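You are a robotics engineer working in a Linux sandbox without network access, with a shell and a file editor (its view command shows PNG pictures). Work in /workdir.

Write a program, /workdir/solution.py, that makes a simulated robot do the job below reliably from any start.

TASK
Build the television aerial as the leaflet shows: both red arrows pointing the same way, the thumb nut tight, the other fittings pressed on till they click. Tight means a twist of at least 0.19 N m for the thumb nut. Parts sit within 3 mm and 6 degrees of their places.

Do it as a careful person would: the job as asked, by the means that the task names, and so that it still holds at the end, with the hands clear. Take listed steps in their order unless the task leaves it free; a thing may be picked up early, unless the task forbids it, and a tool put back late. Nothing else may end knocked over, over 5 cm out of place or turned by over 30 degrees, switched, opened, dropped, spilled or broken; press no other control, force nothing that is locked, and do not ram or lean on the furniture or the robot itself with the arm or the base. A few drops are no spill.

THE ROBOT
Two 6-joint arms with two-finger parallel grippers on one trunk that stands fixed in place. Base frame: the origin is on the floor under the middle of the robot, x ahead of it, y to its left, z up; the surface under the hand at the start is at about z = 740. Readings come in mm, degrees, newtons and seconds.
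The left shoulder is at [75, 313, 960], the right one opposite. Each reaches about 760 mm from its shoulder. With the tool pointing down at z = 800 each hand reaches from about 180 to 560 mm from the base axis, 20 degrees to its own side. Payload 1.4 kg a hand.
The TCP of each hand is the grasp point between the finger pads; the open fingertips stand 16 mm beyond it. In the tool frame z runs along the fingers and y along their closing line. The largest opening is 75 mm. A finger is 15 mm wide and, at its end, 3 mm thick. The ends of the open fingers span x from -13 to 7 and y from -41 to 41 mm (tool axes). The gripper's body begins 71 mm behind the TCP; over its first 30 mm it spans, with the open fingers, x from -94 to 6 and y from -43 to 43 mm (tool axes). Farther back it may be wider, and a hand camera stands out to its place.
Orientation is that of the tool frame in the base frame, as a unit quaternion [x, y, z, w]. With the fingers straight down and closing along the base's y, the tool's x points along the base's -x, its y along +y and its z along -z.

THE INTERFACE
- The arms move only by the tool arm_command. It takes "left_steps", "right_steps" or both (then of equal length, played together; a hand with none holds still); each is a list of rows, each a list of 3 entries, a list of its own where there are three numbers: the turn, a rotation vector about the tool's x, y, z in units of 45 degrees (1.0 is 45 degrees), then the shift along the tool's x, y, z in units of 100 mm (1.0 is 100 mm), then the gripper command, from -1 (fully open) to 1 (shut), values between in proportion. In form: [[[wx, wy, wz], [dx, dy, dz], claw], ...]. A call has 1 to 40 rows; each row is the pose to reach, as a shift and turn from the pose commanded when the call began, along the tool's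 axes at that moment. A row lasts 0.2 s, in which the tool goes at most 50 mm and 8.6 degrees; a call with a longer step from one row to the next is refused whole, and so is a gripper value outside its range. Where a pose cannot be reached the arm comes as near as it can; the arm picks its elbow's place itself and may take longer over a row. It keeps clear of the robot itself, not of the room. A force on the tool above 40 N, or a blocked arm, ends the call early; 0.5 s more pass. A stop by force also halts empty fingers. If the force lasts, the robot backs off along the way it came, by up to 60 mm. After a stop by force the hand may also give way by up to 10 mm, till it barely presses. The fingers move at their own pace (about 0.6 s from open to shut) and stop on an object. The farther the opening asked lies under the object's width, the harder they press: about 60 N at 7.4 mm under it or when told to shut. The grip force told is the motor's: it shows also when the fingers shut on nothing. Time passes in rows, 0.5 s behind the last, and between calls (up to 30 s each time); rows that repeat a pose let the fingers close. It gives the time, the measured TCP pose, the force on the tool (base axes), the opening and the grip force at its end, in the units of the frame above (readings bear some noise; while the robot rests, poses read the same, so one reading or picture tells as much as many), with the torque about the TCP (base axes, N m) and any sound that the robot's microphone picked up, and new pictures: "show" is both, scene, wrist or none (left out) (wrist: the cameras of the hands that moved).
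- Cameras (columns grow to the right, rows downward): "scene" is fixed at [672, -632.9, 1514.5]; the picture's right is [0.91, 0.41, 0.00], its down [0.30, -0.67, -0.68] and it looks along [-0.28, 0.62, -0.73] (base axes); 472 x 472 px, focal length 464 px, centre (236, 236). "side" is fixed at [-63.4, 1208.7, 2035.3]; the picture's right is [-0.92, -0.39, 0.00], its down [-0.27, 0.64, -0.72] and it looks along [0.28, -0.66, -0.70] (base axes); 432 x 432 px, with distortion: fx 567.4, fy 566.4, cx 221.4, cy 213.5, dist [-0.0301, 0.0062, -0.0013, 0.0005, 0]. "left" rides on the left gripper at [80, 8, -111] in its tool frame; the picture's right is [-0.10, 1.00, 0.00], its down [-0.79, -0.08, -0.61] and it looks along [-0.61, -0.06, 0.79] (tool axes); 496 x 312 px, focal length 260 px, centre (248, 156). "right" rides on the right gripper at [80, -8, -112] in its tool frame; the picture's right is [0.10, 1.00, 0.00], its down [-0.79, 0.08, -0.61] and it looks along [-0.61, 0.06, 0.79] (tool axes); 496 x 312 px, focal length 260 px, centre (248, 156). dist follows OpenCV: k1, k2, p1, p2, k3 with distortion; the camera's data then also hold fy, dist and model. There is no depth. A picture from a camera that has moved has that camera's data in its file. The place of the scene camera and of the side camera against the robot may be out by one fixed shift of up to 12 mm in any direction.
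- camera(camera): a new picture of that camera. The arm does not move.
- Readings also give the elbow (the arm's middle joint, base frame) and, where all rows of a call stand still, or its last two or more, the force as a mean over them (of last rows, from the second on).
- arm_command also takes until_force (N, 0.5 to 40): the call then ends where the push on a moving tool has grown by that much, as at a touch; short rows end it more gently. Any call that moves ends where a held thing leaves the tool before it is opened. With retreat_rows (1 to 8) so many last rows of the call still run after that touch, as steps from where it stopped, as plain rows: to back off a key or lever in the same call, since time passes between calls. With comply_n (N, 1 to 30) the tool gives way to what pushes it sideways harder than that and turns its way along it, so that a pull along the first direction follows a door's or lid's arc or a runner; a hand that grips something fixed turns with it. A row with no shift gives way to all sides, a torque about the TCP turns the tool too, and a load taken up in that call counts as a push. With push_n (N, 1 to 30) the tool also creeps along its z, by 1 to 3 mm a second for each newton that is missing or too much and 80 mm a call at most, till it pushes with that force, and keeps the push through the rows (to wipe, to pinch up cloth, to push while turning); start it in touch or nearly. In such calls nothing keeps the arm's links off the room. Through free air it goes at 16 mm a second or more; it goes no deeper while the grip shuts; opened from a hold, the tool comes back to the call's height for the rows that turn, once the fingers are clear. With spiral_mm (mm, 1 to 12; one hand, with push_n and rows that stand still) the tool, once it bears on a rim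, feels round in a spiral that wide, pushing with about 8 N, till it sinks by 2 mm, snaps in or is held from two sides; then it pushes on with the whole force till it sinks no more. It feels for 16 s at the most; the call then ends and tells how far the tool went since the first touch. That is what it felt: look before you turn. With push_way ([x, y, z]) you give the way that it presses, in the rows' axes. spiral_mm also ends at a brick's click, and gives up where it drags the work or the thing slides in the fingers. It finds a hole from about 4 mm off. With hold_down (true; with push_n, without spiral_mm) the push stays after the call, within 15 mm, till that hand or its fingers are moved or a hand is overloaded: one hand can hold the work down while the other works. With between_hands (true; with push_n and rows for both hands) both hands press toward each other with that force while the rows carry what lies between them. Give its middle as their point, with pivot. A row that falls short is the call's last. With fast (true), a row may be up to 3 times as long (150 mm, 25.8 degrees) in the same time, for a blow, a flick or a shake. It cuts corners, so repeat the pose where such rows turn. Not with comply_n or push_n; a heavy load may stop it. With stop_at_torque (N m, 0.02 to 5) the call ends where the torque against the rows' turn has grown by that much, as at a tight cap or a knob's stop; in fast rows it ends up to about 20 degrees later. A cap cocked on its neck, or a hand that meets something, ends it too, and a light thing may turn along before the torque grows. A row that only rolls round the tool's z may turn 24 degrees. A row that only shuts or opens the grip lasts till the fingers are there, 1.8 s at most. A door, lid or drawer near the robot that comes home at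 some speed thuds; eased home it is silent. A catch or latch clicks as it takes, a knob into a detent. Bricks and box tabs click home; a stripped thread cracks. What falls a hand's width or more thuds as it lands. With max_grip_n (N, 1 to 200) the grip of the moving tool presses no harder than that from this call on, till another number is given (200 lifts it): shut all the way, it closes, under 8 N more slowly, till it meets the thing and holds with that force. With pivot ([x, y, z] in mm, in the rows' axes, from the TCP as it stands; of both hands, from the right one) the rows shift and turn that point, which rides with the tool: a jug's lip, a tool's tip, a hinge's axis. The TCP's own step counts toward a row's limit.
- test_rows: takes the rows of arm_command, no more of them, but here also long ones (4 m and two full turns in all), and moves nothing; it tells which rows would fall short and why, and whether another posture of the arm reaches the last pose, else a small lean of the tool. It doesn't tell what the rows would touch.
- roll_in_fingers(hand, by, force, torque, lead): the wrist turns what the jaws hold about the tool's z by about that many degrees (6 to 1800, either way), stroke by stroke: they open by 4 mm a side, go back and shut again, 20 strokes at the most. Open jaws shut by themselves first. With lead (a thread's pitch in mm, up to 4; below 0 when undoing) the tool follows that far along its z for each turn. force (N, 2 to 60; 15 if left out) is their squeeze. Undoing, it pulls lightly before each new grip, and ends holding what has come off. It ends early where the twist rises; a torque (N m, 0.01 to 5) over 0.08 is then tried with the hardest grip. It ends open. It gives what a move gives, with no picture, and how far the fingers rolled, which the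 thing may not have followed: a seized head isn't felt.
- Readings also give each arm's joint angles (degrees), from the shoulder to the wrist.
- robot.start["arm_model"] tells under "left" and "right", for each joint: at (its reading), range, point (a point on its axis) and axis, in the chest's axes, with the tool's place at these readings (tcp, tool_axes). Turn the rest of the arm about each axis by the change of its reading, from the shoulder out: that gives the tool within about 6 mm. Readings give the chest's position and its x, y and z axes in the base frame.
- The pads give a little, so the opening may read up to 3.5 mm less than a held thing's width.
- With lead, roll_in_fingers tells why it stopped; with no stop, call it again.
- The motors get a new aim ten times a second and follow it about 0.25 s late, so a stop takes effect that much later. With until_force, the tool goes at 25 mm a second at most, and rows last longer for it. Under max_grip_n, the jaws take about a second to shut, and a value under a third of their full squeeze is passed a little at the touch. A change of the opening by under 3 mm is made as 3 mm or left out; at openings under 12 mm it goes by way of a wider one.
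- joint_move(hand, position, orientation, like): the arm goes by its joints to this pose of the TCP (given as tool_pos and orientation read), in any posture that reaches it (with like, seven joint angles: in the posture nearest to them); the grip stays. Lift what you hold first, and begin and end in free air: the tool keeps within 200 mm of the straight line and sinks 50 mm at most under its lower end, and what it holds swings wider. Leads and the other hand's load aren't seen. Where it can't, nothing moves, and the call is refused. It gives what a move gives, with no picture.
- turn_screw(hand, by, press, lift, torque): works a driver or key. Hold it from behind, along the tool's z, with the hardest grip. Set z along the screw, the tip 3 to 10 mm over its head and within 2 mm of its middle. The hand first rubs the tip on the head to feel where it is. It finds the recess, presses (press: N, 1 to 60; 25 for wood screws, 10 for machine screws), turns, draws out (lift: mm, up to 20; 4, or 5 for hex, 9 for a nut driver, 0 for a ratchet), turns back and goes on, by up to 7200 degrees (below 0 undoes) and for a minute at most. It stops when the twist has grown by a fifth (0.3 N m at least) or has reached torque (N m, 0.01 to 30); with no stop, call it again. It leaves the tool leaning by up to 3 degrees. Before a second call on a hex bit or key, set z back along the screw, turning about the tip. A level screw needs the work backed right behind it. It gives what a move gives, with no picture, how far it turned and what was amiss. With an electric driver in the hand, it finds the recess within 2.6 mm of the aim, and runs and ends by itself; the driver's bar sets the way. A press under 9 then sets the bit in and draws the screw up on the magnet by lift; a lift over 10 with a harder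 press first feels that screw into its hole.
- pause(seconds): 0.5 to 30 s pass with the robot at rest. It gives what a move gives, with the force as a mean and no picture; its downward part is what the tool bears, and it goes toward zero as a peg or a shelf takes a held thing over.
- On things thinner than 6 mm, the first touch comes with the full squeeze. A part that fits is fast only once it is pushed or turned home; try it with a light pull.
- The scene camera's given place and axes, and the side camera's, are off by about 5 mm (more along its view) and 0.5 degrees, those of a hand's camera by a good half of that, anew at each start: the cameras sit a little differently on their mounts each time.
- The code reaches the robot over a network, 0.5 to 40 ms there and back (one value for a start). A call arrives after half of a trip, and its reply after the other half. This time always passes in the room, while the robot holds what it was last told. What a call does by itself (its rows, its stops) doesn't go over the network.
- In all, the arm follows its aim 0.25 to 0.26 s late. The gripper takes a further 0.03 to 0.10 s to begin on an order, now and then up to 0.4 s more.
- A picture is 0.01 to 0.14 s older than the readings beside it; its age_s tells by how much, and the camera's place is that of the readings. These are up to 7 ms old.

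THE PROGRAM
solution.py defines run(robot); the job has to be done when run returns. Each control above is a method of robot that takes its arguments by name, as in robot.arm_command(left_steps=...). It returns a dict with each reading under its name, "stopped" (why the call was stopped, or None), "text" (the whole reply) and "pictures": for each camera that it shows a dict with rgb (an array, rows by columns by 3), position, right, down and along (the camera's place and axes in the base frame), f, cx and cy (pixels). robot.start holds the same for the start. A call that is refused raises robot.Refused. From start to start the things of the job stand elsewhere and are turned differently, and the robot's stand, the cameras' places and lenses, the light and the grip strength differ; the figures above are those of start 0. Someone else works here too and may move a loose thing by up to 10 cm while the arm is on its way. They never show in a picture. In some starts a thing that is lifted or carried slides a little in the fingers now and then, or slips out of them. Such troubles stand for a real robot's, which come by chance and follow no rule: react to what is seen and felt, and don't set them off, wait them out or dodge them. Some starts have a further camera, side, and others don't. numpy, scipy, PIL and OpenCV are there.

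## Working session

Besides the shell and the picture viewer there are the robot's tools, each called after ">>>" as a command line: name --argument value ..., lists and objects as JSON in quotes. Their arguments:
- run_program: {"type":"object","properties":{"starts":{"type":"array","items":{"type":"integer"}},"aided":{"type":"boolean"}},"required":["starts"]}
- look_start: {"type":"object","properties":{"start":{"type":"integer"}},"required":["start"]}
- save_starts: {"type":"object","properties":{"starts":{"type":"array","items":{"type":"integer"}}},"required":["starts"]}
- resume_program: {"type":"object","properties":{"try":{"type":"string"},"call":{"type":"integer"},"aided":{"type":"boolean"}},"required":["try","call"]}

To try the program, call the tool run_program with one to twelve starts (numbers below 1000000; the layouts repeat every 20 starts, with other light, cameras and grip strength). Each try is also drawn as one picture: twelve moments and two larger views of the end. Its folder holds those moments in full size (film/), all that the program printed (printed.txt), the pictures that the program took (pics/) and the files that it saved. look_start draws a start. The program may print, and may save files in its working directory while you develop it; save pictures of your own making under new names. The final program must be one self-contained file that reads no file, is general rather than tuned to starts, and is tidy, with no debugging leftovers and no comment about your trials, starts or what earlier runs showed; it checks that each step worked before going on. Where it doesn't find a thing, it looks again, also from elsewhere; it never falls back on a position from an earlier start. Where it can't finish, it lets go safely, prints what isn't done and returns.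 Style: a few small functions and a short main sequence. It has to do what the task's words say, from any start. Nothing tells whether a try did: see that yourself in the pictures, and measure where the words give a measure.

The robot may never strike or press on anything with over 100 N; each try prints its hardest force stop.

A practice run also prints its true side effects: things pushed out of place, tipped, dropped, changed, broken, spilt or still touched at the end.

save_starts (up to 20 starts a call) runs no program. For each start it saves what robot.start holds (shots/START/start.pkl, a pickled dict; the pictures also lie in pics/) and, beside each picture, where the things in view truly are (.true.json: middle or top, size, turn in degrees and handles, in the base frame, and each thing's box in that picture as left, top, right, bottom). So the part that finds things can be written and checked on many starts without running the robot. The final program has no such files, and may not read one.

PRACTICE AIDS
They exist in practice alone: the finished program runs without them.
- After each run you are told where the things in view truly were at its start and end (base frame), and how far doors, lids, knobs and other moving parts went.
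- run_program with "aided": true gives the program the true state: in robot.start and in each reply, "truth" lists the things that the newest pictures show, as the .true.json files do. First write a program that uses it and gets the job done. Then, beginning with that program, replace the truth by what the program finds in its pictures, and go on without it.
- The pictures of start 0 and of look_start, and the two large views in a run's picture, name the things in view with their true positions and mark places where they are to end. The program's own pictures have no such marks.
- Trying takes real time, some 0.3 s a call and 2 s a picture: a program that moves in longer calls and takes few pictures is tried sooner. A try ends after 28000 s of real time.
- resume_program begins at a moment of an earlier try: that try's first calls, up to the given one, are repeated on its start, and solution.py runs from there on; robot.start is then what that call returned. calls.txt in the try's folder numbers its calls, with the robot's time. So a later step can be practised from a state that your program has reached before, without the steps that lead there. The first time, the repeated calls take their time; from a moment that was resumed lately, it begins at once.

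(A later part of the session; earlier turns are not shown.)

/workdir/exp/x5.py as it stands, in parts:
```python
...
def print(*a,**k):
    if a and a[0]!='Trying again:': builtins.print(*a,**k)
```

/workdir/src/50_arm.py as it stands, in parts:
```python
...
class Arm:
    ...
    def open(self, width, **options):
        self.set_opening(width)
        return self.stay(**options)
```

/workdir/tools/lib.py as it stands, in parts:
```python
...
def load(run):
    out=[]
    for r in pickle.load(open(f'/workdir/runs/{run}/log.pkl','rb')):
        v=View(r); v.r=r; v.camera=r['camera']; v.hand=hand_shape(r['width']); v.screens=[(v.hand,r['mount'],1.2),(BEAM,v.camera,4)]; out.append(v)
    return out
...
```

>>> run_program --starts '[110,111,112,113,114,115,116,117,118,119]' --aided true

```text
start 110: the program ran to its end; ended at 1241 s after 570 calls; force stops 0; side effects: none; picture: runs/060_start110/film.png
truly, at the start (base frame, mm): aerial foot middle [360.0, -71.0, 759.0], turned 80.0 degrees; aerial boom middle [216.0, 19.0, 749.0], turned -82.0 degrees; thick washer middle [307.0, -312.0, 750.0], turned 25.0 degrees; aerial mast middle [280.0, -248.0, 815.0], turned -90.0 degrees; gain knob middle [219.0, -321.0, 756.0], turned -83.0 degrees; thumb nut middle [221.0, -268.0, 755.0], turned 36.0 degrees; reflector grid middle [455.0, -328.0, 797.0], turned 0.0 degrees; loop dipole middle [375.0, -328.0, 760.0], turned 0.0 degrees; dipole lid middle [316.0, -369.0, 754.0], turned -67.0 degrees; director rod middle [285.0, 332.0, 760.0], turned -2.0 degrees; director rod middle [411.0, 327.0, 760.0], turned -2.0 degrees; director rod middle [243.0, 333.0, 760.0], turned -2.0 degrees; director rod middle [369.0, 328.0, 760.0], turned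 -2.0 degrees; director rod middle [201.0, 335.0, 760.0], turned -2.0 degrees; director rod middle [327.0, 330.0, 760.0], turned -2.0 degrees; director rod middle [491.0, 377.0, 748.0], turned -20.0 degrees
truly, at the end (base frame, mm): aerial foot middle [356.0, -5.0, 759.0], turned 54.0 degrees; aerial boom middle [357.0, -3.0, 868.0], turned 55.0 degrees; thick washer middle [355.0, -5.0, 873.0], turned 80.0 degrees; aerial mast middle [356.0, -5.0, 815.0], turned -125.0 degrees; gain knob middle [331.0, -64.0, 776.0], turned -91.0 degrees; thumb nut middle [356.0, -6.0, 882.0], turned -75.0 degrees; reflector grid middle [253.0, -150.0, 919.0], turned 54.0 degrees; loop dipole middle [282.0, -110.0, 882.0], turned -126.0 degrees; dipole lid middle [282.0, -110.0, 897.0], turned 55.0 degrees; director rod middle [308.0, -72.0, 882.0], turned -125.0 degrees; director rod middle [329.0, -43.0, 882.0], turned 55.0 degrees; director rod middle [382.0, 32.0, 882.0], turned -126.0 degrees; director rod middle [402.0, 61.0, 882.0], turned -125.0 degrees; director rod middle [423.0, 90.0, 882.0], turned 54.0 degrees; director rod middle [443.0, 118.0, 882.0], turned -125.0 degrees; director rod middle [463.0, 147.0, 882.0], turned -125.0 degrees
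rss 298 MB cpu 253 s wall 1459 s

start 111: the program ran to its end; ended at 1241 s after 578 calls; force stops 0; side effects: none; picture: runs/060_start111/film.png
truly, at the start (base frame, mm): aerial foot middle [476.0, 138.0, 759.0], turned -88.0 degrees; aerial boom middle [339.0, 58.0, 749.0], turned -86.0 degrees; thick washer middle [378.0, -241.0, 750.0], turned 108.0 degrees; aerial mast middle [380.0, -198.0, 815.0], turned -90.0 degrees; gain knob middle [358.0, -370.0, 756.0], turned -152.0 degrees; thumb nut middle [339.0, -324.0, 755.0], turned -76.0 degrees; reflector grid middle [555.0, -278.0, 797.0], turned 0.0 degrees; loop dipole middle [475.0, -278.0, 760.0], turned 0.0 degrees; dipole lid middle [390.0, -318.0, 754.0], turned 0.0 degrees; director rod middle [388.0, 382.0, 760.0], turned 6.0 degrees; director rod middle [514.0, 395.0, 760.0], turned 6.0 degrees; director rod middle [346.0, 377.0, 760.0], turned 6.0 degrees; director rod middle [472.0, 390.0, 760.0], turned 6.0 degrees; director rod middle [305.0, 373.0, 760.0], turned 6.0 degrees; director rod middle [430.0, 386.0, 760.0], turned 6.0 degrees; director rod middle [651.0, 437.0, 747.0], turned -45.0 degrees
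truly, at the end (base frame, mm): aerial foot middle [463.0, 29.0, 759.0], turned 80.0 degrees; aerial boom middle [464.0, 32.0, 868.0], turned 80.0 degrees; thick washer middle [463.0, 29.0, 873.0], turned 39.0 degrees; aerial mast middle [463.0, 29.0, 815.0], turned 81.0 degrees; gain knob middle [468.0, -34.0, 776.0], turned 156.0 degrees; thumb nut middle [463.0, 29.0, 882.0], turned 66.0 degrees; reflector grid middle [433.0, -146.0, 919.0], turned -101.0 degrees; loop dipole middle [441.0, -97.0, 882.0], turned -100.0 degrees; dipole lid middle [441.0, -97.0, 897.0], turned 80.0 degrees; director rod middle [449.0, -52.0, 882.0], turned -99.0 degrees; director rod middle [455.0, -16.0, 882.0], turned -100.0 degrees; director rod middle [471.0, 75.0, 882.0], turned -99.0 degrees; director rod middle [477.0, 109.0, 882.0], turned -100.0 degrees; director rod middle [483.0, 143.0, 882.0], turned -100.0 degrees; director rod middle [489.0, 178.0, 882.0], turned 80.0 degrees; director rod middle [495.0, 212.0, 882.0], turned 80.0 degrees
rss 255 MB cpu 238 s wall 1404 s

start 112: the program ran to its end; ended at 1126 s after 529 calls; force stops 0; side effects: none; picture: runs/060_start112/film.png
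truly, at the start (base frame, mm): aerial foot middle [452.0, 12.0, 759.0], turned 57.0 degrees; aerial boom middle [263.0, 53.0, 749.0], turned -90.0 degrees; thick washer middle [286.0, -279.0, 750.0], turned 88.0 degrees; aerial mast middle [314.0, -192.0, 815.0], turned -91.0 degrees; gain knob middle [325.0, -374.0, 756.0], turned 153.0 degrees; thumb nut middle [343.0, -248.0, 755.0], turned -1.0 degrees; reflector grid middle [487.0, -276.0, 797.0], turned -1.0 degrees; loop dipole middle [407.0, -274.0, 760.0], turned -1.0 degrees; dipole lid middle [350.0, -311.0, 754.0], turned 85.0 degrees; director rod middle [319.0, 384.0, 760.0], turned -3.0 degrees; director rod middle [445.0, 377.0, 760.0], turned -3.0 degrees; director rod middle [277.0, 386.0, 760.0], turned -3.0 degrees; director rod middle [403.0, 379.0, 760.0], turned -3.0 degrees; director rod middle [235.0, 388.0, 760.0], turned -3.0 degrees; director rod middle [361.0, 382.0, 760.0], turned -3.0 degrees; director rod middle [506.0, 390.0, 755.0], turned 3.0 degrees
truly, at the end (base frame, mm): aerial foot middle [402.0, 13.0, 759.0], turned 68.0 degrees; aerial boom middle [403.0, 15.0, 868.0], turned 67.0 degrees; thick washer middle [401.0, 12.0, 873.0], turned 20.0 degrees; aerial mast middle [402.0, 13.0, 815.0], turned 67.0 degrees; gain knob middle [392.0, -51.0, 776.0], turned 87.0 degrees; thumb nut middle [402.0, 12.0, 882.0], turned 149.0 degrees; reflector grid middle [331.0, -151.0, 919.0], turned -113.0 degrees; loop dipole middle [350.0, -105.0, 882.0], turned 66.0 degrees; dipole lid middle [350.0, -105.0, 897.0], turned 66.0 degrees; director rod middle [369.0, -63.0, 882.0], turned -113.0 degrees; director rod middle [383.0, -30.0, 882.0], turned -113.0 degrees; director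 rod middle [420.0, 55.0, 882.0], turned -113.0 degrees; director rod middle [434.0, 87.0, 882.0], turned -114.0 degrees; director rod middle [447.0, 119.0, 882.0], turned -114.0 degrees; director rod middle [461.0, 151.0, 882.0], turned -113.0 degrees; director rod middle [475.0, 183.0, 882.0], turned -114.0 degrees
rss 288 MB cpu 235 s wall 1359 s

start 113: the program ran to its end; ended at 1561 s after 733 calls; force stops 0; side effects: none; picture: runs/060_start113/film.png
truly, at the start (base frame, mm): aerial foot middle [510.0, -7.0, 759.0], turned 57.0 degrees; aerial boom middle [303.0, -61.0, 749.0], turned -88.0 degrees; thick washer middle [378.0, -395.0, 750.0], turned 71.0 degrees; aerial mast middle [394.0, -345.0, 815.0], turned -89.0 degrees; gain knob middle [306.0, -379.0, 756.0], turned 133.0 degrees; thumb nut middle [336.0, -436.0, 755.0], turned 91.0 degrees; reflector grid middle [571.0, -422.0, 797.0], turned 1.0 degrees; loop dipole middle [490.0, -478.0, 760.0], turned 17.0 degrees; dipole lid middle [407.0, -465.0, 754.0], turned 1.0 degrees; director rod middle [393.0, 249.0, 760.0], turned 0.0 degrees; director rod middle [519.0, 249.0, 760.0], turned 0.0 degrees; director rod middle [351.0, 249.0, 760.0], turned 0.0 degrees; director rod middle [477.0, 249.0, 760.0], turned 0.0 degrees; director rod middle [309.0, 249.0, 760.0], turned 0.0 degrees; director rod middle [435.0, 249.0, 760.0], turned 0.0 degrees; director rod middle [589.0, 236.0, 752.0], turned 0.0 degrees
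truly, at the end (base frame, mm): aerial foot middle [429.0, -11.0, 759.0], turned 102.0 degrees; aerial boom middle [428.0, -8.0, 868.0], turned 102.0 degrees; thick washer middle [428.0, -11.0, 873.0], turned 69.0 degrees; aerial mast middle [429.0, -11.0, 815.0], turned 102.0 degrees; gain knob middle [456.0, -68.0, 776.0], turned 100.0 degrees; thumb nut middle [429.0, -11.0, 882.0], turned -57.0 degrees; reflector grid middle [466.0, -185.0, 919.0], turned 102.0 degrees; loop dipole middle [455.0, -137.0, 882.0], turned 102.0 degrees; dipole lid middle [455.0, -137.0, 897.0], turned 102.0 degrees; director rod middle [446.0, -92.0, 882.0], turned -77.0 degrees; director rod middle [438.0, -56.0, 882.0], turned 102.0 degrees; director rod middle [419.0, 34.0, 882.0], turned 102.0 degrees; director rod middle [412.0, 68.0, 882.0], turned 101.0 degrees; director rod middle [405.0, 102.0, 882.0], turned 103.0 degrees; director rod middle [398.0, 136.0, 882.0], turned -78.0 degrees; director rod middle [390.0, 171.0, 882.0], turned 102.0 degrees
rss 267 MB cpu 272 s wall 1642 s

start 114: the program ran to its end; ended at 1202 s after 546 calls; force stops 0; side effects: none; picture: runs/060_start114/film.png
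truly, at the start (base frame, mm): aerial foot middle [493.0, 110.0, 759.0], turned 110.0 degrees; aerial boom middle [328.0, 63.0, 749.0], turned -82.0 degrees; thick washer middle [326.0, -308.0, 750.0], turned -56.0 degrees; aerial mast middle [376.0, -200.0, 815.0], turned -91.0 degrees; gain knob middle [281.0, -392.0, 753.0], turned 50.0 degrees; thumb nut middle [428.0, -217.0, 755.0], turned -145.0 degrees; reflector grid middle [550.0, -283.0, 797.0], turned -1.0 degrees; loop dipole middle [493.0, -271.0, 760.0], turned 177.0 degrees; dipole lid middle [385.0, -320.0, 754.0], turned -1.0 degrees; director rod middle [399.0, 395.0, 760.0], turned -1.0 degrees; director rod middle [525.0, 393.0, 760.0], turned -1.0 degrees; director rod middle [357.0, 396.0, 760.0], turned -1.0 degrees; director rod middle [483.0, 394.0, 760.0], turned -1.0 degrees; director rod middle [315.0, 397.0, 760.0], turned -1.0 degrees; director rod middle [441.0, 395.0, 760.0], turned -1.0 degrees; director rod middle [574.0, 447.0, 755.0], turned -58.0 degrees
truly, at the end (base frame, mm): aerial foot middle [476.0, 25.0, 759.0], turned 79.0 degrees; aerial boom middle [476.0, 28.0, 868.0], turned 79.0 degrees; thick washer middle [476.0, 25.0, 873.0], turned 22.0 degrees; aerial mast middle [476.0, 25.0, 815.0], turned -101.0 degrees; gain knob middle [479.0, -39.0, 776.0], turned 126.0 degrees; thumb nut middle [476.0, 25.0, 882.0], turned -39.0 degrees; reflector grid middle [441.0, -150.0, 919.0], turned -102.0 degrees; loop dipole middle [451.0, -101.0, 882.0], turned 79.0 degrees; dipole lid middle [451.0, -101.0, 897.0], turned 79.0 degrees; director rod middle [460.0, -55.0, 882.0], turned -101.0 degrees; director rod middle [467.0, -20.0, 882.0], turned -101.0 degrees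; director rod middle [485.0, 70.0, 882.0], turned -101.0 degrees; director rod middle [492.0, 104.0, 882.0], turned -101.0 degrees; director rod middle [498.0, 139.0, 882.0], turned -101.0 degrees; director rod middle [505.0, 173.0, 882.0], turned -101.0 degrees; director rod middle [512.0, 207.0, 882.0], turned 79.0 degrees
rss 307 MB cpu 247 s wall 1407 s

start 115: the program ran to its end; ended at 1818 s after 787 calls; force stops 0; side effects: none; picture: runs/060_start115/film.png
truly, at the start (base frame, mm): aerial foot middle [563.0, 53.0, 759.0], turned 74.0 degrees; aerial boom middle [362.0, 15.0, 749.0], turned -94.0 degrees; thick washer middle [475.0, -289.0, 750.0], turned 37.0 degrees; aerial mast middle [462.0, -241.0, 815.0], turned -90.0 degrees; gain knob middle [488.0, -404.0, 756.0], turned 6.0 degrees; thumb nut middle [402.0, -331.0, 755.0], turned 90.0 degrees; reflector grid middle [637.0, -320.0, 797.0], turned 0.0 degrees; loop dipole middle [557.0, -320.0, 760.0], turned 0.0 degrees; dipole lid middle [452.0, -349.0, 754.0], turned 171.0 degrees; director rod middle [446.0, 322.0, 760.0], turned 1.0 degrees; director rod middle [646.0, 400.0, 751.0], turned 59.0 degrees; director rod middle [404.0, 321.0, 760.0], turned 1.0 degrees; director rod middle [516.0, 379.0, 755.0], turned 4.0 degrees; director rod middle [352.0, 338.0, 755.0], turned 11.0 degrees; director rod middle [488.0, 323.0, 760.0], turned 1.0 degrees; director rod middle [616.0, 280.0, 755.0], turned 15.0 degrees
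truly, at the end (base frame, mm): aerial foot middle [481.0, 12.0, 759.0], turned 81.0 degrees; aerial boom middle [481.0, 15.0, 868.0], turned 80.0 degrees; thick washer middle [481.0, 12.0, 873.0], turned 10.0 degrees; aerial mast middle [481.0, 12.0, 815.0], turned -99.0 degrees; gain knob middle [485.0, -51.0, 776.0], turned 43.0 degrees; thumb nut middle [481.0, 12.0, 882.0], turned -177.0 degrees; reflector grid middle [451.0, -163.0, 919.0], turned 80.0 degrees; loop dipole middle [459.0, -114.0, 882.0], turned -100.0 degrees; dipole lid middle [459.0, -114.0, 897.0], turned -100.0 degrees; director rod middle [467.0, -69.0, 882.0], turned 80.0 degrees; director rod middle [473.0, -33.0, 882.0], turned -100.0 degrees; director rod middle [488.0, 58.0, 882.0], turned 80.0 degrees; director rod middle [494.0, 92.0, 882.0], turned -100.0 degrees; director rod middle [500.0, 127.0, 882.0], turned 80.0 degrees; director rod middle [505.0, 161.0, 882.0], turned 81.0 degrees; director rod middle [511.0, 196.0, 882.0], turned -100.0 degrees
rss 319 MB cpu 425 s wall 1880 s

start 116: the program ran to its end; ended at 1165 s after 542 calls; force stops 0; side effects: none; picture: runs/060_start116/film.png
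truly, at the start (base frame, mm): aerial foot middle [503.0, 110.0, 759.0], turned 68.0 degrees; aerial boom middle [308.0, 110.0, 749.0], turned -86.0 degrees; thick washer middle [426.0, -217.0, 750.0], turned -159.0 degrees; aerial mast middle [380.0, -148.0, 815.0], turned -90.0 degrees; gain knob middle [296.0, -215.0, 756.0], turned -123.0 degrees; thumb nut middle [360.0, -235.0, 755.0], turned -55.0 degrees; reflector grid middle [555.0, -228.0, 797.0], turned 0.0 degrees; loop dipole middle [475.0, -228.0, 760.0], turned 0.0 degrees; dipole lid middle [372.0, -292.0, 754.0], turned -92.0 degrees; director rod middle [390.0, 439.0, 760.0], turned -2.0 degrees; director rod middle [516.0, 436.0, 760.0], turned -2.0 degrees; director rod middle [348.0, 440.0, 760.0], turned -2.0 degrees; director rod middle [474.0, 437.0, 760.0], turned -2.0 degrees; director rod middle [306.0, 442.0, 760.0], turned -2.0 degrees; director rod middle [432.0, 438.0, 760.0], turned -2.0 degrees; director rod middle [596.0, 457.0, 748.0], turned 42.0 degrees
truly, at the end (base frame, mm): aerial foot middle [439.0, 23.0, 759.0], turned 67.0 degrees; aerial boom middle [441.0, 26.0, 868.0], turned 67.0 degrees; thick washer middle [439.0, 23.0, 873.0], turned -123.0 degrees; aerial mast middle [439.0, 23.0, 815.0], turned -113.0 degrees; gain knob middle [429.0, -40.0, 776.0], turned -175.0 degrees; thumb nut middle [439.0, 23.0, 882.0], turned 91.0 degrees; reflector grid middle [370.0, -141.0, 919.0], turned 67.0 degrees; loop dipole middle [389.0, -95.0, 882.0], turned -113.0 degrees; dipole lid middle [389.0, -95.0, 897.0], turned -113.0 degrees; director rod middle [407.0, -52.0, 882.0], turned -113.0 degrees; director rod middle [421.0, -19.0, 882.0], turned -113.0 degrees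; director rod middle [457.0, 65.0, 882.0], turned -113.0 degrees; director rod middle [471.0, 98.0, 882.0], turned -113.0 degrees; director rod middle [485.0, 130.0, 882.0], turned -113.0 degrees; director rod middle [499.0, 162.0, 882.0], turned -113.0 degrees; director rod middle [512.0, 194.0, 882.0], turned -113.0 degrees
rss 282 MB cpu 231 s wall 1365 s

start 117: the program ran to its end; ended at 1516 s after 697 calls; force stops 0; side effects: none; picture: runs/060_start117/film.png
truly, at the start (base frame, mm): aerial foot middle [478.0, -78.0, 759.0], turned -126.0 degrees; aerial boom middle [313.0, -39.0, 749.0], turned -91.0 degrees; thick washer middle [421.0, -309.0, 750.0], turned -175.0 degrees; aerial mast middle [380.0, -298.0, 815.0], turned -90.0 degrees; gain knob middle [308.0, -288.0, 756.0], turned 116.0 degrees; thumb nut middle [400.0, -360.0, 755.0], turned 95.0 degrees; reflector grid middle [555.0, -378.0, 797.0], turned 0.0 degrees; loop dipole middle [475.0, -378.0, 760.0], turned 0.0 degrees; dipole lid middle [353.0, -438.0, 754.0], turned -152.0 degrees; director rod middle [411.0, 284.0, 760.0], turned 3.0 degrees; director rod middle [548.0, 254.0, 755.0], turned 6.0 degrees; director rod middle [371.0, 312.0, 755.0], turned 6.0 degrees; director rod middle [494.0, 288.0, 760.0], turned 3.0 degrees; director rod middle [294.0, 255.0, 751.0], turned 173.0 degrees; director rod middle [453.0, 286.0, 760.0], turned 3.0 degrees; director rod middle [578.0, 292.0, 760.0], turned 3.0 degrees
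truly, at the end (base frame, mm): aerial foot middle [440.0, 44.0, 759.0], turned 65.0 degrees; aerial boom middle [441.0, 46.0, 868.0], turned 65.0 degrees; thick washer middle [440.0, 43.0, 873.0], turned -130.0 degrees; aerial mast middle [440.0, 44.0, 815.0], turned 65.0 degrees; gain knob middle [427.0, -19.0, 776.0], turned 61.0 degrees; thumb nut middle [440.0, 43.0, 882.0], turned 169.0 degrees; reflector grid middle [365.0, -118.0, 919.0], turned 65.0 degrees; loop dipole middle [386.0, -73.0, 882.0], turned 65.0 degrees; dipole lid middle [386.0, -73.0, 897.0], turned -115.0 degrees; director rod middle [405.0, -31.0, 882.0], turned 66.0 degrees; director rod middle [421.0, 2.0, 882.0], turned -115.0 degrees; director rod middle [459.0, 85.0, 882.0], turned 65.0 degrees; director rod middle [474.0, 117.0, 882.0], turned 65.0 degrees; director rod middle [489.0, 149.0, 882.0], turned 66.0 degrees; director rod middle [503.0, 180.0, 882.0], turned 65.0 degrees; director rod middle [518.0, 212.0, 882.0], turned 64.0 degrees
rss 309 MB cpu 307 s wall 1649 s

start 118: the program ran to its end; ended at 1142 s after 510 calls; force stops 0; side effects: none; picture: runs/060_start118/film.png
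truly, at the start (base frame, mm): aerial foot middle [380.0, -18.0, 759.0], turned -36.0 degrees; aerial boom middle [213.0, 18.0, 749.0], turned -94.0 degrees; thick washer middle [235.0, -388.0, 750.0], turned 91.0 degrees; aerial mast middle [285.0, -250.0, 815.0], turned -92.0 degrees; gain knob middle [423.0, -256.0, 756.0], turned -92.0 degrees; thumb nut middle [222.0, -337.0, 755.0], turned 88.0 degrees; reflector grid middle [457.0, -336.0, 797.0], turned -2.0 degrees; loop dipole middle [377.0, -333.0, 760.0], turned -2.0 degrees; dipole lid middle [316.0, -368.0, 754.0], turned 140.0 degrees; director rod middle [276.0, 349.0, 760.0], turned -3.0 degrees; director rod middle [402.0, 342.0, 760.0], turned -3.0 degrees; director rod middle [234.0, 352.0, 760.0], turned -3.0 degrees; director rod middle [360.0, 344.0, 760.0], turned -3.0 degrees; director rod middle [192.0, 354.0, 760.0], turned -3.0 degrees; director rod middle [318.0, 347.0, 760.0], turned -3.0 degrees; director rod middle [444.0, 339.0, 760.0], turned -3.0 degrees
truly, at the end (base frame, mm): aerial foot middle [353.0, -9.0, 759.0], turned 65.0 degrees; aerial boom middle [354.0, -6.0, 868.0], turned 65.0 degrees; thick washer middle [352.0, -9.0, 873.0], turned 65.0 degrees; aerial mast middle [353.0, -9.0, 815.0], turned 65.0 degrees; gain knob middle [340.0, -71.0, 776.0], turned -12.0 degrees; thumb nut middle [353.0, -9.0, 882.0], turned -74.0 degrees; reflector grid middle [276.0, -170.0, 919.0], turned 65.0 degrees; loop dipole middle [298.0, -125.0, 882.0], turned -115.0 degrees; dipole lid middle [298.0, -125.0, 897.0], turned -115.0 degrees; director rod middle [317.0, -83.0, 882.0], turned -115.0 degrees; director rod middle [333.0, -50.0, 882.0], turned -115.0 degrees; director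 rod middle [372.0, 33.0, 882.0], turned -115.0 degrees; director rod middle [387.0, 64.0, 882.0], turned -115.0 degrees; director rod middle [402.0, 96.0, 882.0], turned 65.0 degrees; director rod middle [417.0, 128.0, 882.0], turned -116.0 degrees; director rod middle [432.0, 159.0, 882.0], turned -115.0 degrees
rss 358 MB cpu 236 s wall 1371 s

start 119: the program ran to its end; ended at 749 s after 291 calls; force stops 0; side effects: none; picture: runs/060_start119/film.png
truly, at the start (base frame, mm): aerial foot middle [377.0, 52.0, 759.0], turned 4.0 degrees; aerial boom middle [203.0, -40.0, 749.0], turned -85.0 degrees; thick washer middle [229.0, -344.0, 750.0], turned -172.0 degrees; aerial mast middle [280.0, -298.0, 815.0], turned -90.0 degrees; gain knob middle [186.0, -267.0, 753.0], turned 148.0 degrees; thumb nut middle [274.0, -373.0, 755.0], turned 77.0 degrees; reflector grid middle [455.0, -378.0, 797.0], turned 0.0 degrees; loop dipole middle [375.0, -378.0, 760.0], turned 0.0 degrees; dipole lid middle [323.0, -377.0, 754.0], turned -178.0 degrees; director rod middle [294.0, 281.0, 760.0], turned -5.0 degrees; director rod middle [419.0, 269.0, 760.0], turned -5.0 degrees; director rod middle [252.0, 285.0, 760.0], turned -5.0 degrees; director rod middle [377.0, 273.0, 760.0], turned -5.0 degrees; director rod middle [195.0, 316.0, 755.0], turned 179.0 degrees; director rod middle [337.0, 253.0, 755.0], turned 167.0 degrees; director rod middle [461.0, 265.0, 760.0], turned -5.0 degrees
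truly, at the end (base frame, mm): aerial foot middle [351.0, 25.0, 759.0], turned 54.0 degrees; aerial boom middle [203.0, -40.0, 749.0], turned -85.0 degrees; thick washer middle [229.0, -344.0, 750.0], turned -172.0 degrees; aerial mast middle [351.0, 25.0, 815.0], turned 54.0 degrees; gain knob middle [326.0, -33.0, 776.0], turned 92.0 degrees; thumb nut middle [274.0, -373.0, 755.0], turned 77.0 degrees; reflector grid middle [455.0, -378.0, 797.0], turned 0.0 degrees; loop dipole middle [375.0, -378.0, 760.0], turned 0.0 degrees; dipole lid middle [323.0, -377.0, 754.0], turned -178.0 degrees; director rod middle [294.0, 281.0, 760.0], turned -5.0 degrees; director rod middle [419.0, 269.0, 760.0], turned -5.0 degrees; director rod middle [252.0, 285.0, 760.0], turned -5.0 degrees; director rod middle [377.0, 273.0, 760.0], turned -5.0 degrees; director rod middle [195.0, 316.0, 755.0], turned 179.0 degrees; director rod middle [337.0, 253.0, 755.0], turned 167.0 degrees; director rod middle [461.0, 265.0, 760.0], turned -5.0 degrees
Trying again: the fingers have missed the boom
Trying again: the fingers have missed the boom
Trying again: the fingers have missed the boom
Trying again: the fingers have missed the boom
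Trying again: the fingers have missed the boom
Trying again: no way was found to move the boom
Trying again: the fingers have missed the boom
Trying again: the fingers have missed the boom
Trying again: the fingers have missed the boom
Trying again: no way was found to move the boom
Trying again: the fingers have missed the boom
Trying again: the fingers have missed the boom
Trying again: the fingers have missed the boom
Trying again: the fingers have missed the boom
Trying again: the fingers have missed the boom
Trying again: the fingers have missed the boom
Trying again: the fingers have missed the boom
Trying again: the fingers have missed the boom
Trying again: the fingers have missed the boom
Trying again: the fingers have missed the boom
Trouble('the boom could not be put in place')
rss 295 MB cpu 316 s wall 1125 s
```

```bash
cd /workdir && grep -n "SAVED knob" runs/060_start119/log.txt; sed -n '/SAVED knob/,$p' runs/060_start119/log.txt | cut -c1-200 | head -60; cat src/80_plan.py
```

```text
47: 253.1 SAVED knob call 93
 253.1 SAVED knob call 93
 261.1 examine True boom(201 -39 749 y-85 t0) T(203 -40 749 y-85 t0 z740) #38 q0.71 lead1.57 odds0.0 n2
 261.1 plan boom left final 22 [38, 38] [-65.  48.  91.  47.  13.  20.] [-38.  17. 111.  39.   0. -92.] cpu1.4
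 268.0   see #39 foot0.75 boom0.72
 269.6   see #40 foot0.71 boom0.61
 271.9    ! left None [] True [ 0.2  1.1 -0.2] 39.5
 275.4 TROUBLE the fingers have missed the boom boom(200 -40 749 y-85 t0) T(203 -40 749 y-85 t0 z740)
 281.6 examine True boom(200 -40 749 y-85 t0) T(203 -40 749 y-85 t0 z740) #41 q0.64 lead9.00 odds0.0 n1
 281.6 plan boom left final 22 [38, 38] [-65.  48.  90.  47.  13.  20.] [-38.  17. 111.  39.   0. -92.] cpu1.6
 288.1   see #42 foot0.70 boom0.67
 289.5   see #43 foot0.72 boom0.60
 291.6    ! left None [] True [-0.1  1.2  1.5] 39.5
 295.2 TROUBLE the fingers have missed the boom boom(200 -40 749 y-85 t0) T(203 -40 749 y-85 t0 z740)
 300.5 examine True boom(200 -41 749 y-85 t0) T(203 -40 749 y-85 t0 z740) #44 q0.63 lead9.00 odds0.0 n1
 300.5 plan boom left final 22 [38, 38] [-63.  39. 106.  29.  17.  22.] [-44.  17. 109.  42. -13. -95.] cpu1.6
 307.1   see #45 foot0.74 boom0.68
 308.7   see #46 foot0.66 boom0.66
 310.9    ! left None [] True [-0.2  0.8  1.9] 39.5
 314.4 TROUBLE the fingers have missed the boom boom(200 -41 749 y-85 t0) T(203 -40 749 y-85 t0 z740)
 348.9 examine True boom(200 -39 749 y-84 t0) T(203 -40 749 y-85 t0 z740) #49 q0.73 lead1.62 odds0.0 n3
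 348.9 plan boom left final 22 [38, 38] [-65.  48.  91.  46.  14.  20.] [-38.  17. 111.  39.   0. -92.] cpu1.6
 356.6   see #50 foot0.74 boom0.71
 358.2   see #51 foot0.72 boom0.62
 360.6    ! left None [] True [ 0.  -0.8  0. ] 39.5
 364.1 TROUBLE the fingers have missed the boom boom(200 -40 749 y-84 t0) T(203 -40 749 y-85 t0 z740)
 369.9 examine True boom(200 -41 749 y-85 t0) T(203 -40 749 y-85 t0 z740) #52 q0.65 lead3.01 odds0.0 n1
 369.9 plan boom left final 22 [38, 38] [-63.  39. 106.  29.  17.  22.] [-44.  17. 109.  42. -13. -95.] cpu1.6
 376.5   see #53 foot0.74 boom0.69
 378.2   see #54 foot0.65 boom0.66
 380.1    ! left None [] True [0.5 0.3 1.1] 39.5
 383.7 TROUBLE the fingers have missed the boom boom(200 -41 749 y-85 t0) T(203 -40 749 y-85 t0 z740)
 389.6 examine True boom(207 -65 757 y-85 t172) T(203 -40 749 y-85 t0 z740) #55 q0.63 lead1.10 odds0.0 n1
 389.6 TROUBLE no way was found to move the boom boom(207 -65 757 y-85 t172) T(203 -40 749 y-85 t0 z740)
 397.4 examine True boom(200 -40 749 y-84 t0) T(203 -40 749 y-85 t0 z740) #56 q0.65 lead2.01 odds0.0 n1
 397.4 plan boom left final 22 [38, 38] [-65.  48.  91.  46.  13.  20.] [-38.  17. 111.  38.   0. -92.] cpu1.5
 403.1   see #57 foot0.70 boom0.65
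 404.6   see #58 foot0.71 boom0.60
 406.7    ! left None [] True [-0.1  0.3  0.3] 39.5
 410.3 TROUBLE the fingers have missed the boom boom(200 -40 749 y-84 t0) T(203 -40 749 y-85 t0 z740)
 416.7 examine True boom(200 -41 749 y-85 t0) T(203 -40 749 y-85 t0 z740) #59 q0.63 lead9.00 odds0.0 n1
 416.7 plan boom left final 22 [38, 38] [-65.  48.  90.  47.  13.  20.] [-38.  17. 111.  38.   0. -92.] cpu1.7
 423.2   see #60 foot0.68 boom0.68
 424.6   see #61 foot0.70 boom0.63
 427.0    ! left None [] True [ 0.8  0.1 -0.1] 39.5
 430.5 TROUBLE the fingers have missed the boom boom(200 -40 749 y-84 t0) T(203 -40 749 y-85 t0 z740)
 436.8 examine True boom(200 -41 749 y-85 t0) T(203 -40 749 y-85 t0 z740) #62 q0.65 lead9.00 odds0.0 n1
 436.8 plan boom left final 22 [38, 38] [-63.  39. 106.  29.  17.  22.] [-44.  17. 109.  41. -13. -95.] cpu1.6
 443.7   see #63 foot0.75 boom0.70
 445.4   see #64 foot0.65 boom0.66
 447.6    ! left None [] True [-1.   2.   1.5] 39.5
 451.1 TROUBLE the fingers have missed the boom boom(200 -41 749 y-85 t0) T(203 -40 749 y-85 t0 z740)
 457.4 examine True boom(205 -65 760 y-85 t167) T(203 -40 749 y-85 t0 z740) #65 q0.60 lead1.03 odds0.0 n1
 457.4 TROUBLE no way was found to move the boom boom(205 -65 760 y-85 t167) T(203 -40 749 y-85 t0 z740)
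 465.1 examine True boom(200 -40 749 y-84 t0) T(203 -40 749 y-85 t0 z740) #66 q0.64 lead2.30 odds0.0 n1
 465.1 plan boom left final 22 [38, 38] [-65.  48.  91.  46.  13.  20.] [-38.  17. 111.  38.   0. -92.] cpu1.7
 471.5   see #67 foot0.71 boom0.67
 472.9   see #68 foot0.71 boom0.61
 475.0    ! left None [] True [ 0.9 -0.3  0.9] 39.5
 478.6 TROUBLE the fingers have missed the boom boom(200 -40 749 y-84 t0) T(203 -40 749 y-85 t0 z740)
 484.9 examine True boom(200 -41 749 y-85 t0) T(203 -40 749 y-85 t0 z740) #69 q0.63 lead9.00 odds0.0 n1


# ---------------------------------------------------------------- planning a move

BACK_OFF = 45
LEG = 60
TIPS, REST_OF_HAND = [0, 3], [1, 2, 4, 5, 6, 7, 8, 9]


def strain(arm, G, pressing=False):
    """A price for tool poses that are slanted or near the joints' limits, or in which the wrist is too soft to press."""
    Q = arm.solve(G)
    spare, slant = arm.leeway(Q), np.degrees(np.arccos(np.clip(-G[..., 2, 2], -1, 1)))
    price = np.maximum(0, 22 - spare) * 1.5 + np.maximum(0, 60 - Q[..., 2]) / 2 + slant ** 2 / 150
    if pressing:
        azimuth, pitch = np.radians([Q[..., 0], Q[..., 1:4].sum(-1)])
        outward = np.stack([np.cos(azimuth), np.sin(azimuth)], -1)
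        lever = norm(G[..., :2, :3] @ TCP[:3, 3] + 74 * outward * np.sin(pitch)[..., None])
        price += np.minimum(np.maximum(0, lever - 70) ** 2 / 60, 3 * LEG)
    return np.where(spare < 6, np.inf, price)


def fitting(world, arm, G, width, boxes, rise):
    """The price of the hand's want of room in a pose, and the opening that suits there."""
    Q = arm.solve(np.array([G, G @ shift(0, 0, -BACK_OFF), shift(0, 0, rise) @ G]))
    if arm.leeway(Q).min() < 4:
        return np.inf, None
    blind = hidden(BEAM.solids, apply(G @ shift(0, 0, -16), arm.mount[:3, 3]), apply(G, [PAD]), 8)[0]
    options = [(np.inf, None)]
    for spare in (16, 11, 7):
        hand = hand_bodies(width, spare)
        tips = separation(apply(G, hand[TIPS]), boxes)
        sides = min(separation(apply(G @ shift(0, 0, -4), hand[TIPS]), boxes), tips + 4)
        room = min(world.room(arm, q, hand[REST_OF_HAND], boxes) for q in Q)
        if tips > -1.5 and sides > .5 and room > 2.5:
            price = 5 * max(0, 4 - sides) + 2 * max(0, 14 - room) + 6 * max(0, 8 - room) + 1.5 * (16 - spare)
            options.append((price + 25 * blind, width + spare))
        if options[-1][0] < 7 + 25 * blind or room < -4 or tips < -5:
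            break
    return min(options, key=lambda option: option[0])


class Floor:
    """A map of how far each place of the table is from the things on it and from its bounds."""

    def __init__(self, world, boxes, margin=(0, 0)):
        self.low = world.area[0] - 40
        self.points = grid(self.low, world.area[1] + 120)
        inside = (self.points[..., :2] > world.area[0]) & (self.points[..., :2] < world.area[1] + margin)
        free = inside.all(-1).astype('u1')
        for box in boxes:
            cv2.fillConvexPoly(free, cv2.convexHull(np.rint((box[:, 1::-1] - self.low[::-1]) / CELL).astype('i4')), 0)
        self.map = cv2.distanceTransform(free, cv2.DIST_L2, 5) * CELL - CELL / 2

    def room(self, points):
        k = np.clip(np.rint((points[..., :2] - self.low) / CELL).astype(int), 0, np.subtract(self.map.shape, 1))
        return self.map[k[..., 0], k[..., 1]]


def free_spots(world, part):
    """Places, well apart, where the table or a board is flat and free."""
    boxes = world.boxes([other for other in world.known() if other is not part])
    low = boxes[:, :, 2].max(1) < BOARD + 6
    floor = Floor(world, boxes[~low])
    floor.points[..., 2] = world.ground(floor.points)
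    size = min(norm((part.body - part.middle)[0, :2]), 25) + 12
    rough = cv2.morphologyEx(floor.points[..., 2], cv2.MORPH_GRADIENT, np.ones((2 * int(size / CELL) + 1,) * 2)) > 1
    rough |= Floor(world, boxes[low & (boxes[:, :, 2].min(1) > TABLE + 4)]).map < size
    reach = np.min([np.abs(norm(floor.points[..., :2] - shoulder(hand)[:2]) - 330) for hand in SIDE], 0)
    score = np.minimum(floor.map, 70) - reach / 6 - norm(floor.points - world.middle(part)) / 20
    score[rough | (floor.map < size)] = -np.inf
    for _ in range(16):
        spot = floor.points[np.unravel_index(score.argmax(), score.shape)]
        if score.max() > -np.inf:
            yield spot
        score[norm(floor.points - spot) < 55] = -np.inf


def waystations(world, part, anyhow=False):
    """Poses in which a part may be set down to be taken anew. An upright part stays upright, unless any pose will do."""
    rests = part.rests[:1] if world.where(part)[2, 2] > .9 and not anyhow or part.name == 'boom' else part.rests
    return [shift(spot) @ turn(Z, yaw) @ rest for spot in free_spots(world, part) for rest in rests
            for yaw in range(0, 360 // len(part.turns) if abs(rest[2, 2]) > .9 else 360, 30)]


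class Leg:
    """One move of a part: the arm, its grip, the openings at both ends and the pose that the part is left in."""

    def __init__(self, arm, grip, width, openings, source, target, settled):
        self.arm, self.grip, self.width, self.openings = arm, grip, width, openings
        self.source, self.target, self.settled = source, target, settled


class Planner:
    """Finds the cheapest moves that take a part from the first of some poses to the second by way of the
    others, or aside to any of these. Prices are kept for taking and leaving, by pose, arm, turn of the part and grip.
    They hold the arm's strain at first; the room for the hand is added where it matters."""

    def __init__(self, world, part, poses, aside=False, makeshifts=()):
        self.world, self.part, self.openings, self.free = world, part, {}, {0, 1}
        self.goals = np.arange(len(poses)) > 1 if aside else np.arange(len(poses)) == 1
        self.boxes = [world.obstacles(arm, [part]) for arm in world.arms]
        own, held = as_boxes(part.shape.boxes), part.holder in world.arms
        self.ways = [(inv(part.pose), part.leg.width, 0)] if held else []
        self.ways += [way for way in [*part.ways, *makeshifts]
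                      if separation(apply(way[0], hand_bodies(way[1], 7)[REST_OF_HAND]), own) > 1]
        self.grips = np.array([way[0] for way in self.ways])
        tips, axis = np.array([0, part.tip, -part.tip] if part.tip else [0]), X if part.arrow else Y
        self.options = np.array([M @ shift(part.middle) @ turn(axis, tip) @ shift(-part.middle)
                                 for tip in tips for M in part.turns])
        self.poses = np.array(poses)[:, None] @ self.options
        lowest = (self.poses[:, :, 2, :3] @ part.body.T).min(-1) + self.poses[:, :, 2, 3]
        self.poses[2:, len(part.turns):, 2, 3] += (lowest[:, :1] - lowest)[2:, len(part.turns):]
        prices = np.array([self.strains(k) for k in range(len(poses))])
        tipped = np.repeat(tips != 0, len(part.turns))[:, None]
        self.prices = np.array([np.where(tipped, np.inf, prices), prices + 15 * tipped])
        self.prices[1, 0] = self.prices[0, 1] = np.inf
        self.prices[1, [part.tip > 30 and pose[2, 2] < .9 for pose in poses], :, len(part.turns):] = np.inf
        self.prices[1, 1, :, len(part.turns):] = self.prices[1, 1, ..., [way[1] < 6 for way in self.ways]] = np.inf
        self.prices[1, 1, ..., [.1 < abs(way[0][2, 1]) < .5 for way in self.ways]] += 2 * LEG
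        if held:
            taking = (0, 0, world.arms.index(part.holder), 0, 0)
            self.prices[0, 0] = np.inf
            self.prices[taking], self.openings[taking] = 0, None

    def strains(self, pose):
        """Prices by arm, turn and grip at one pose; the hand's poses in moves that have failed cost more."""
        G = self.poses[pose, :, None] @ self.grips
        clear = (G[..., 2, :3] @ hand_bodies(30)[[2, 6, 9], :].reshape(-1, 3).T).min(-1) + G[..., 2, 3] > TABLE + 3
        prices = np.full((len(self.world.arms),) + clear.shape, np.inf)
        for k, arm in enumerate(self.world.arms):
            prices[k, clear] = strain(arm, G[clear], pose == 1 and self.part.catch)
            for F in [end @ leg.grip for leg in self.part.failures if leg.arm is arm for end in (leg.source, leg.target)]:
                prices[k] += 30 * np.exp(-(((G - F) * (2, 2, 2, .02)) ** 2).sum((-1, -2)))
        if pose == 1 and self.part.name == 'nut':
            prices += np.where(self.grips[:, 2, 2] < -.75, 500 / ((prices < np.inf).sum(1, keepdims=True) + 1e-3), np.inf)
        return prices

    def cheapest(self):
        """The cheapest moves by the prices as they stand, as indices of their takings and leavings."""
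        take, leave = self.prices.min(3)
        take = take + [way[2] + LEG for way in self.ways]
        onward = [np.where(self.goals, 0, np.inf)]
        for _ in range(4):
            held = (leave + onward[-1][:, None, None]).min(0)
            onward.append(np.minimum(onward[0], (take + held).min((1, 2))))
        pose, steps = 0, []
        while not self.goals[pose] and onward[-1][pose] < np.inf:
            onward.pop()
            ends = leave + onward[-1][:, None, None]
            arm, way = np.unravel_index((take[pose] + ends.min(0)).argmin(), take[pose].shape)
            for side, pose in enumerate((pose, ends[:, arm, way].argmin())):
                steps.append((side, pose, arm, self.prices[side, pose, arm, :, way].argmin(), way))
        return steps

    def check(self, step):
        _, pose, arm, option, way = step
        if pose not in self.free:
            self.free.add(pose)
            if any(separation(apply(self.poses[pose, 0], self.part.shape.boxes) + up * Z, self.boxes[arm]) < need
                   for up, need in ((1.5, 1), (25, 6), (55, 10))):
                self.prices[:, pose] = np.inf
                return
        price, self.openings[step] = fitting(self.world, self.world.arms[arm], self.poses[pose, option] @ self.grips[way],
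                                             self.ways[way][1], self.boxes[arm], 20 + self.part.depth * (pose < 2))
        self.prices[step] += price

    def solve(self):
        """The first of the cheapest moves and the price of them all."""
        for _ in range(2500):
            steps = self.cheapest()
            if not steps:
                break
            open_steps = [step for step in steps if step not in self.openings]
            if open_steps:
                self.check(min(open_steps, key=lambda step: step[1]))
                continue
            (_, _, arm, turned, way), (_, pose, _, option, _) = steps[:2]
            back = inv(self.options[turned])
            return (Leg(self.world.arms[arm], self.options[turned] @ self.grips[way], self.ways[way][1],
                        [self.openings[step] for step in steps[:2]], self.poses[0, 0], self.poses[pose, option] @ back,
                        None if pose == 1 else self.poses[pose, option % len(self.part.turns)] @ back),
                    sum(self.prices[step] + (self.ways[step[4]][2] + LEG) / 2 for step in steps))
        return None, np.inf


def plan(world, part):
    """The next move of a part on the way to its seat, if there is one, and the price of the whole way."""
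    ends = [world.where(part), world.where(part.base) @ part.seat]
    leg, price = Planner(world, part, ends).solve()
    if price > 2 * LEG + 20 and part.holder is not part.base:
        poses, bars = ends + waystations(world, part), by_the_bars(part, ends[0])
        leg, price = min((leg, price), Planner(world, part, poses).solve(), key=lambda plan: plan[1])
        if leg is None and bars:
            return Planner(world, part, poses, makeshifts=bars).solve()
    return leg, price
```

```bash
cd /workdir && cat > tools/oor.py <<'E'
import pickle,sys,glob,numpy as np
for d in sorted(sum((glob.glob('/workdir/runs/%s/tape.pkl'%p) for p in sys.argv[1:]),[])):
    try: T=pickle.load(open(d,'rb'))
    except Exception: continue
    for name,k,r in T:
        if 'out of reach' in r.get('text',''):
            h='left' if 'left_steps' in k else 'right'
            print(d.split('/')[-2],r['t'],h,r[h+'_tool_pos'],r[h+'_joint angles'],r[h+'_elbow'],[l[:260] for l in r['text'].split('\n') if 'out of reach' in l])
E
python tools/oor.py 060_start119 | head -4;  python tools/oor.py '03[6-9]*' '04*' '05*' '060_start11[0-8]' | cut -c1-150 | head -60; grep -n "BEAM\|def room\|def obstacles" src/*.py
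```

```text
060_start119 271.9 left [195.5, -50.4, 768.3] [64.7, 46.5, 0.0, 90.0, 45.4, 75.3, -20.1] [151.0, 109.2, 1142.1] ["left hand out of reach, approached as far as the arm can: row 3 (row 3: the arm would meet the robot's body; short by 5.0 mm and 0.0 degrees)"]
060_start119 291.6 left [196.2, -51.0, 768.7] [64.6, 46.3, 0.0, 90.2, 45.0, 75.4, -20.0] [150.0, 108.9, 1142.0] ["left hand out of reach, approached as far as the arm can: row 2 (row 2: the arm would meet the robot's body; short by 3.0 mm and 0.0 degrees)"]
060_start119 310.9 left [196.9, -49.3, 772.4] [62.6, 36.8, 0.0, 106.1, 27.5, 70.8, -22.1] [142.1, 141.9, 1171.0] ["left hand out of reach, approached as far as the arm can: row 2 (row 2: the arm would meet the robot's body; short by 5.0 mm and 0.0 degrees)"]
060_start119 360.6 left [196.1, -50.7, 767.4] [64.4, 46.7, 0.0, 89.9, 45.3, 74.9, -20.3] [151.8, 108.9, 1141.0] ["left hand out of reach, approached as far as the arm can: row 3 (row 3: the arm would meet the robot's body; short by 5.0 mm and 0.0 degrees)"]
036_start20 198.1 left [426.0, 9.8, 928.0] [33.3, 53.7, 0.0, 38.3, 87.6, 89.7, 68.3] [254.0, 172.3, 1115.8] ['left hand out of reach, approached as fa
036_start20 227.0 left [433.3, 71.0, 950.6] [24.0, 47.1, 0.0, 46.4, 87.9, 83.3, 60.2] [254.9, 213.1, 1140.0] ['left hand out of reach, approached as f
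036_start20 229.5 left [419.0, 83.0, 947.5] [23.8, 44.7, 0.0, 51.4, 87.6, 83.9, 55.9] [248.1, 217.1, 1148.0] ['left hand out of reach, approached as f
036_start20 265.6 left [445.0, 69.2, 948.9] [26.5, 47.7, 0.0, 43.9, 87.6, 91.7, 66.2] [253.0, 204.0, 1137.9] ['left hand out of reach, approached as f
036_start20 331.2 left [446.7, 54.3, 937.4] [27.5, 50.2, 0.0, 42.2, 87.2, 90.7, 69.9] [257.9, 197.2, 1128.9] ['left hand out of reach, approached as f
036_start21 273.0 left [494.1, 57.6, 927.5] [24.1, 56.4, 0.0, 33.3, 88.4, 89.9, 93.7] [279.0, 201.9, 1105.9] ['left hand out of reach, approached as f
036_start23 196.9 left [213.2, -3.8, 805.0] [66.6, 33.2, 0.0, 103.1, 43.1, 90.7, -24.1] [125.2, 148.9, 1181.0] ["left hand out of reach, approached as
036_start23 207.0 left [211.1, -4.5, 769.0] [64.8, 30.4, 0.0, 117.0, 22.4, 85.8, -26.2] [125.1, 161.0, 1188.3] ["left hand out of reach, approached as
036_start24 340.9 left [217.1, 95.0, 765.6] [56.7, 16.2, 0.0, 141.7, 9.6, 88.0, -34.1] [111.1, 222.0, 1213.0] ["left hand out of reach, approached as 
037_start23 217.8 left [211.1, 0.0, 790.4] [64.6, 26.9, 0.0, 116.5, 26.9, 86.0, -26.2] [120.1, 174.0, 1194.9] ["left hand out of reach, approached as 
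037_start23 220.0 left [211.1, 0.0, 790.5] [64.6, 26.9, 0.0, 116.5, 26.9, 86.0, -26.2] [119.9, 173.9, 1196.0] ["left hand out of reach, approached as 
037_start23 222.1 left [211.1, 0.0, 790.4] [64.6, 26.9, 0.0, 116.5, 26.9, 86.0, -26.2] [119.9, 173.9, 1196.0] ["left hand out of reach, approached as 
037_start23 233.3 left [212.8, -5.1, 796.8] [67.1, 34.4, 0.0, 103.3, 41.8, 91.4, -24.2] [126.1, 143.8, 1178.1] ["left hand out of reach, approached as
037_start23 235.5 left [212.8, -5.1, 796.7] [67.1, 34.4, 0.0, 103.3, 41.8, 91.4, -24.2] [126.1, 143.8, 1178.1] ["left hand out of reach, approached as
037_start23 237.6 left [212.7, -5.1, 796.7] [67.1, 34.4, 0.0, 103.3, 41.8, 91.4, -24.2] [126.1, 143.8, 1178.1] ["left hand out of reach, approached as
037_start23 241.5 left [212.7, -5.1, 796.0] [67.1, 34.4, 0.0, 103.5, 41.5, 91.4, -24.1] [126.1, 143.8, 1178.1] ["left hand out of reach, approached as
039_start29 1432.0 right [275.1, -124.7, 913.6] [42.7, 38.2, 0.0, 79.9, 89.7, 94.1, -6.6] [195.1, -175.9, 1167.9] ['right hand out of reach, approache
039_start29 1494.6 right [283.3, -124.7, 917.2] [42.1, 35.8, 0.0, 80.9, 87.4, 94.6, -8.6] [188.9, -183.1, 1174.0] ['right hand out of reach, approache
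045_start39 381.4 left [196.8, -50.6, 770.0] [64.4, 46.1, 0.0, 90.1, 45.3, 75.1, -20.3] [151.2, 110.0, 1143.1] ["left hand out of reach, approached as
src/60_world.py:6:BEAM = Shape().box(400, 866, 783, 859, x=-35, see=0)
src/60_world.py:126:    def obstacles(self, arm, without=(), now=False):
src/60_world.py:128:        bodies = [BENCH.boxes, BEAM.boxes, self.fence]
src/60_world.py:142:    def room(self, arm, q, hand, boxes):
src/60_world.py:189:        view.screen(BEAM, back, 4)
src/70_moves.py:128:    tall = [(BEAM, np.eye(4))] + [(p.shape, inv(world.where(p))) for p in world.known()
src/80_plan.py:28:    blind = hidden(BEAM.solids, apply(G @ shift(0, 0, -16), arm.mount[:3, 3]), apply(G, [PAD]), 8)[0]
src/80_plan.py:55:    def room(self, points):
```

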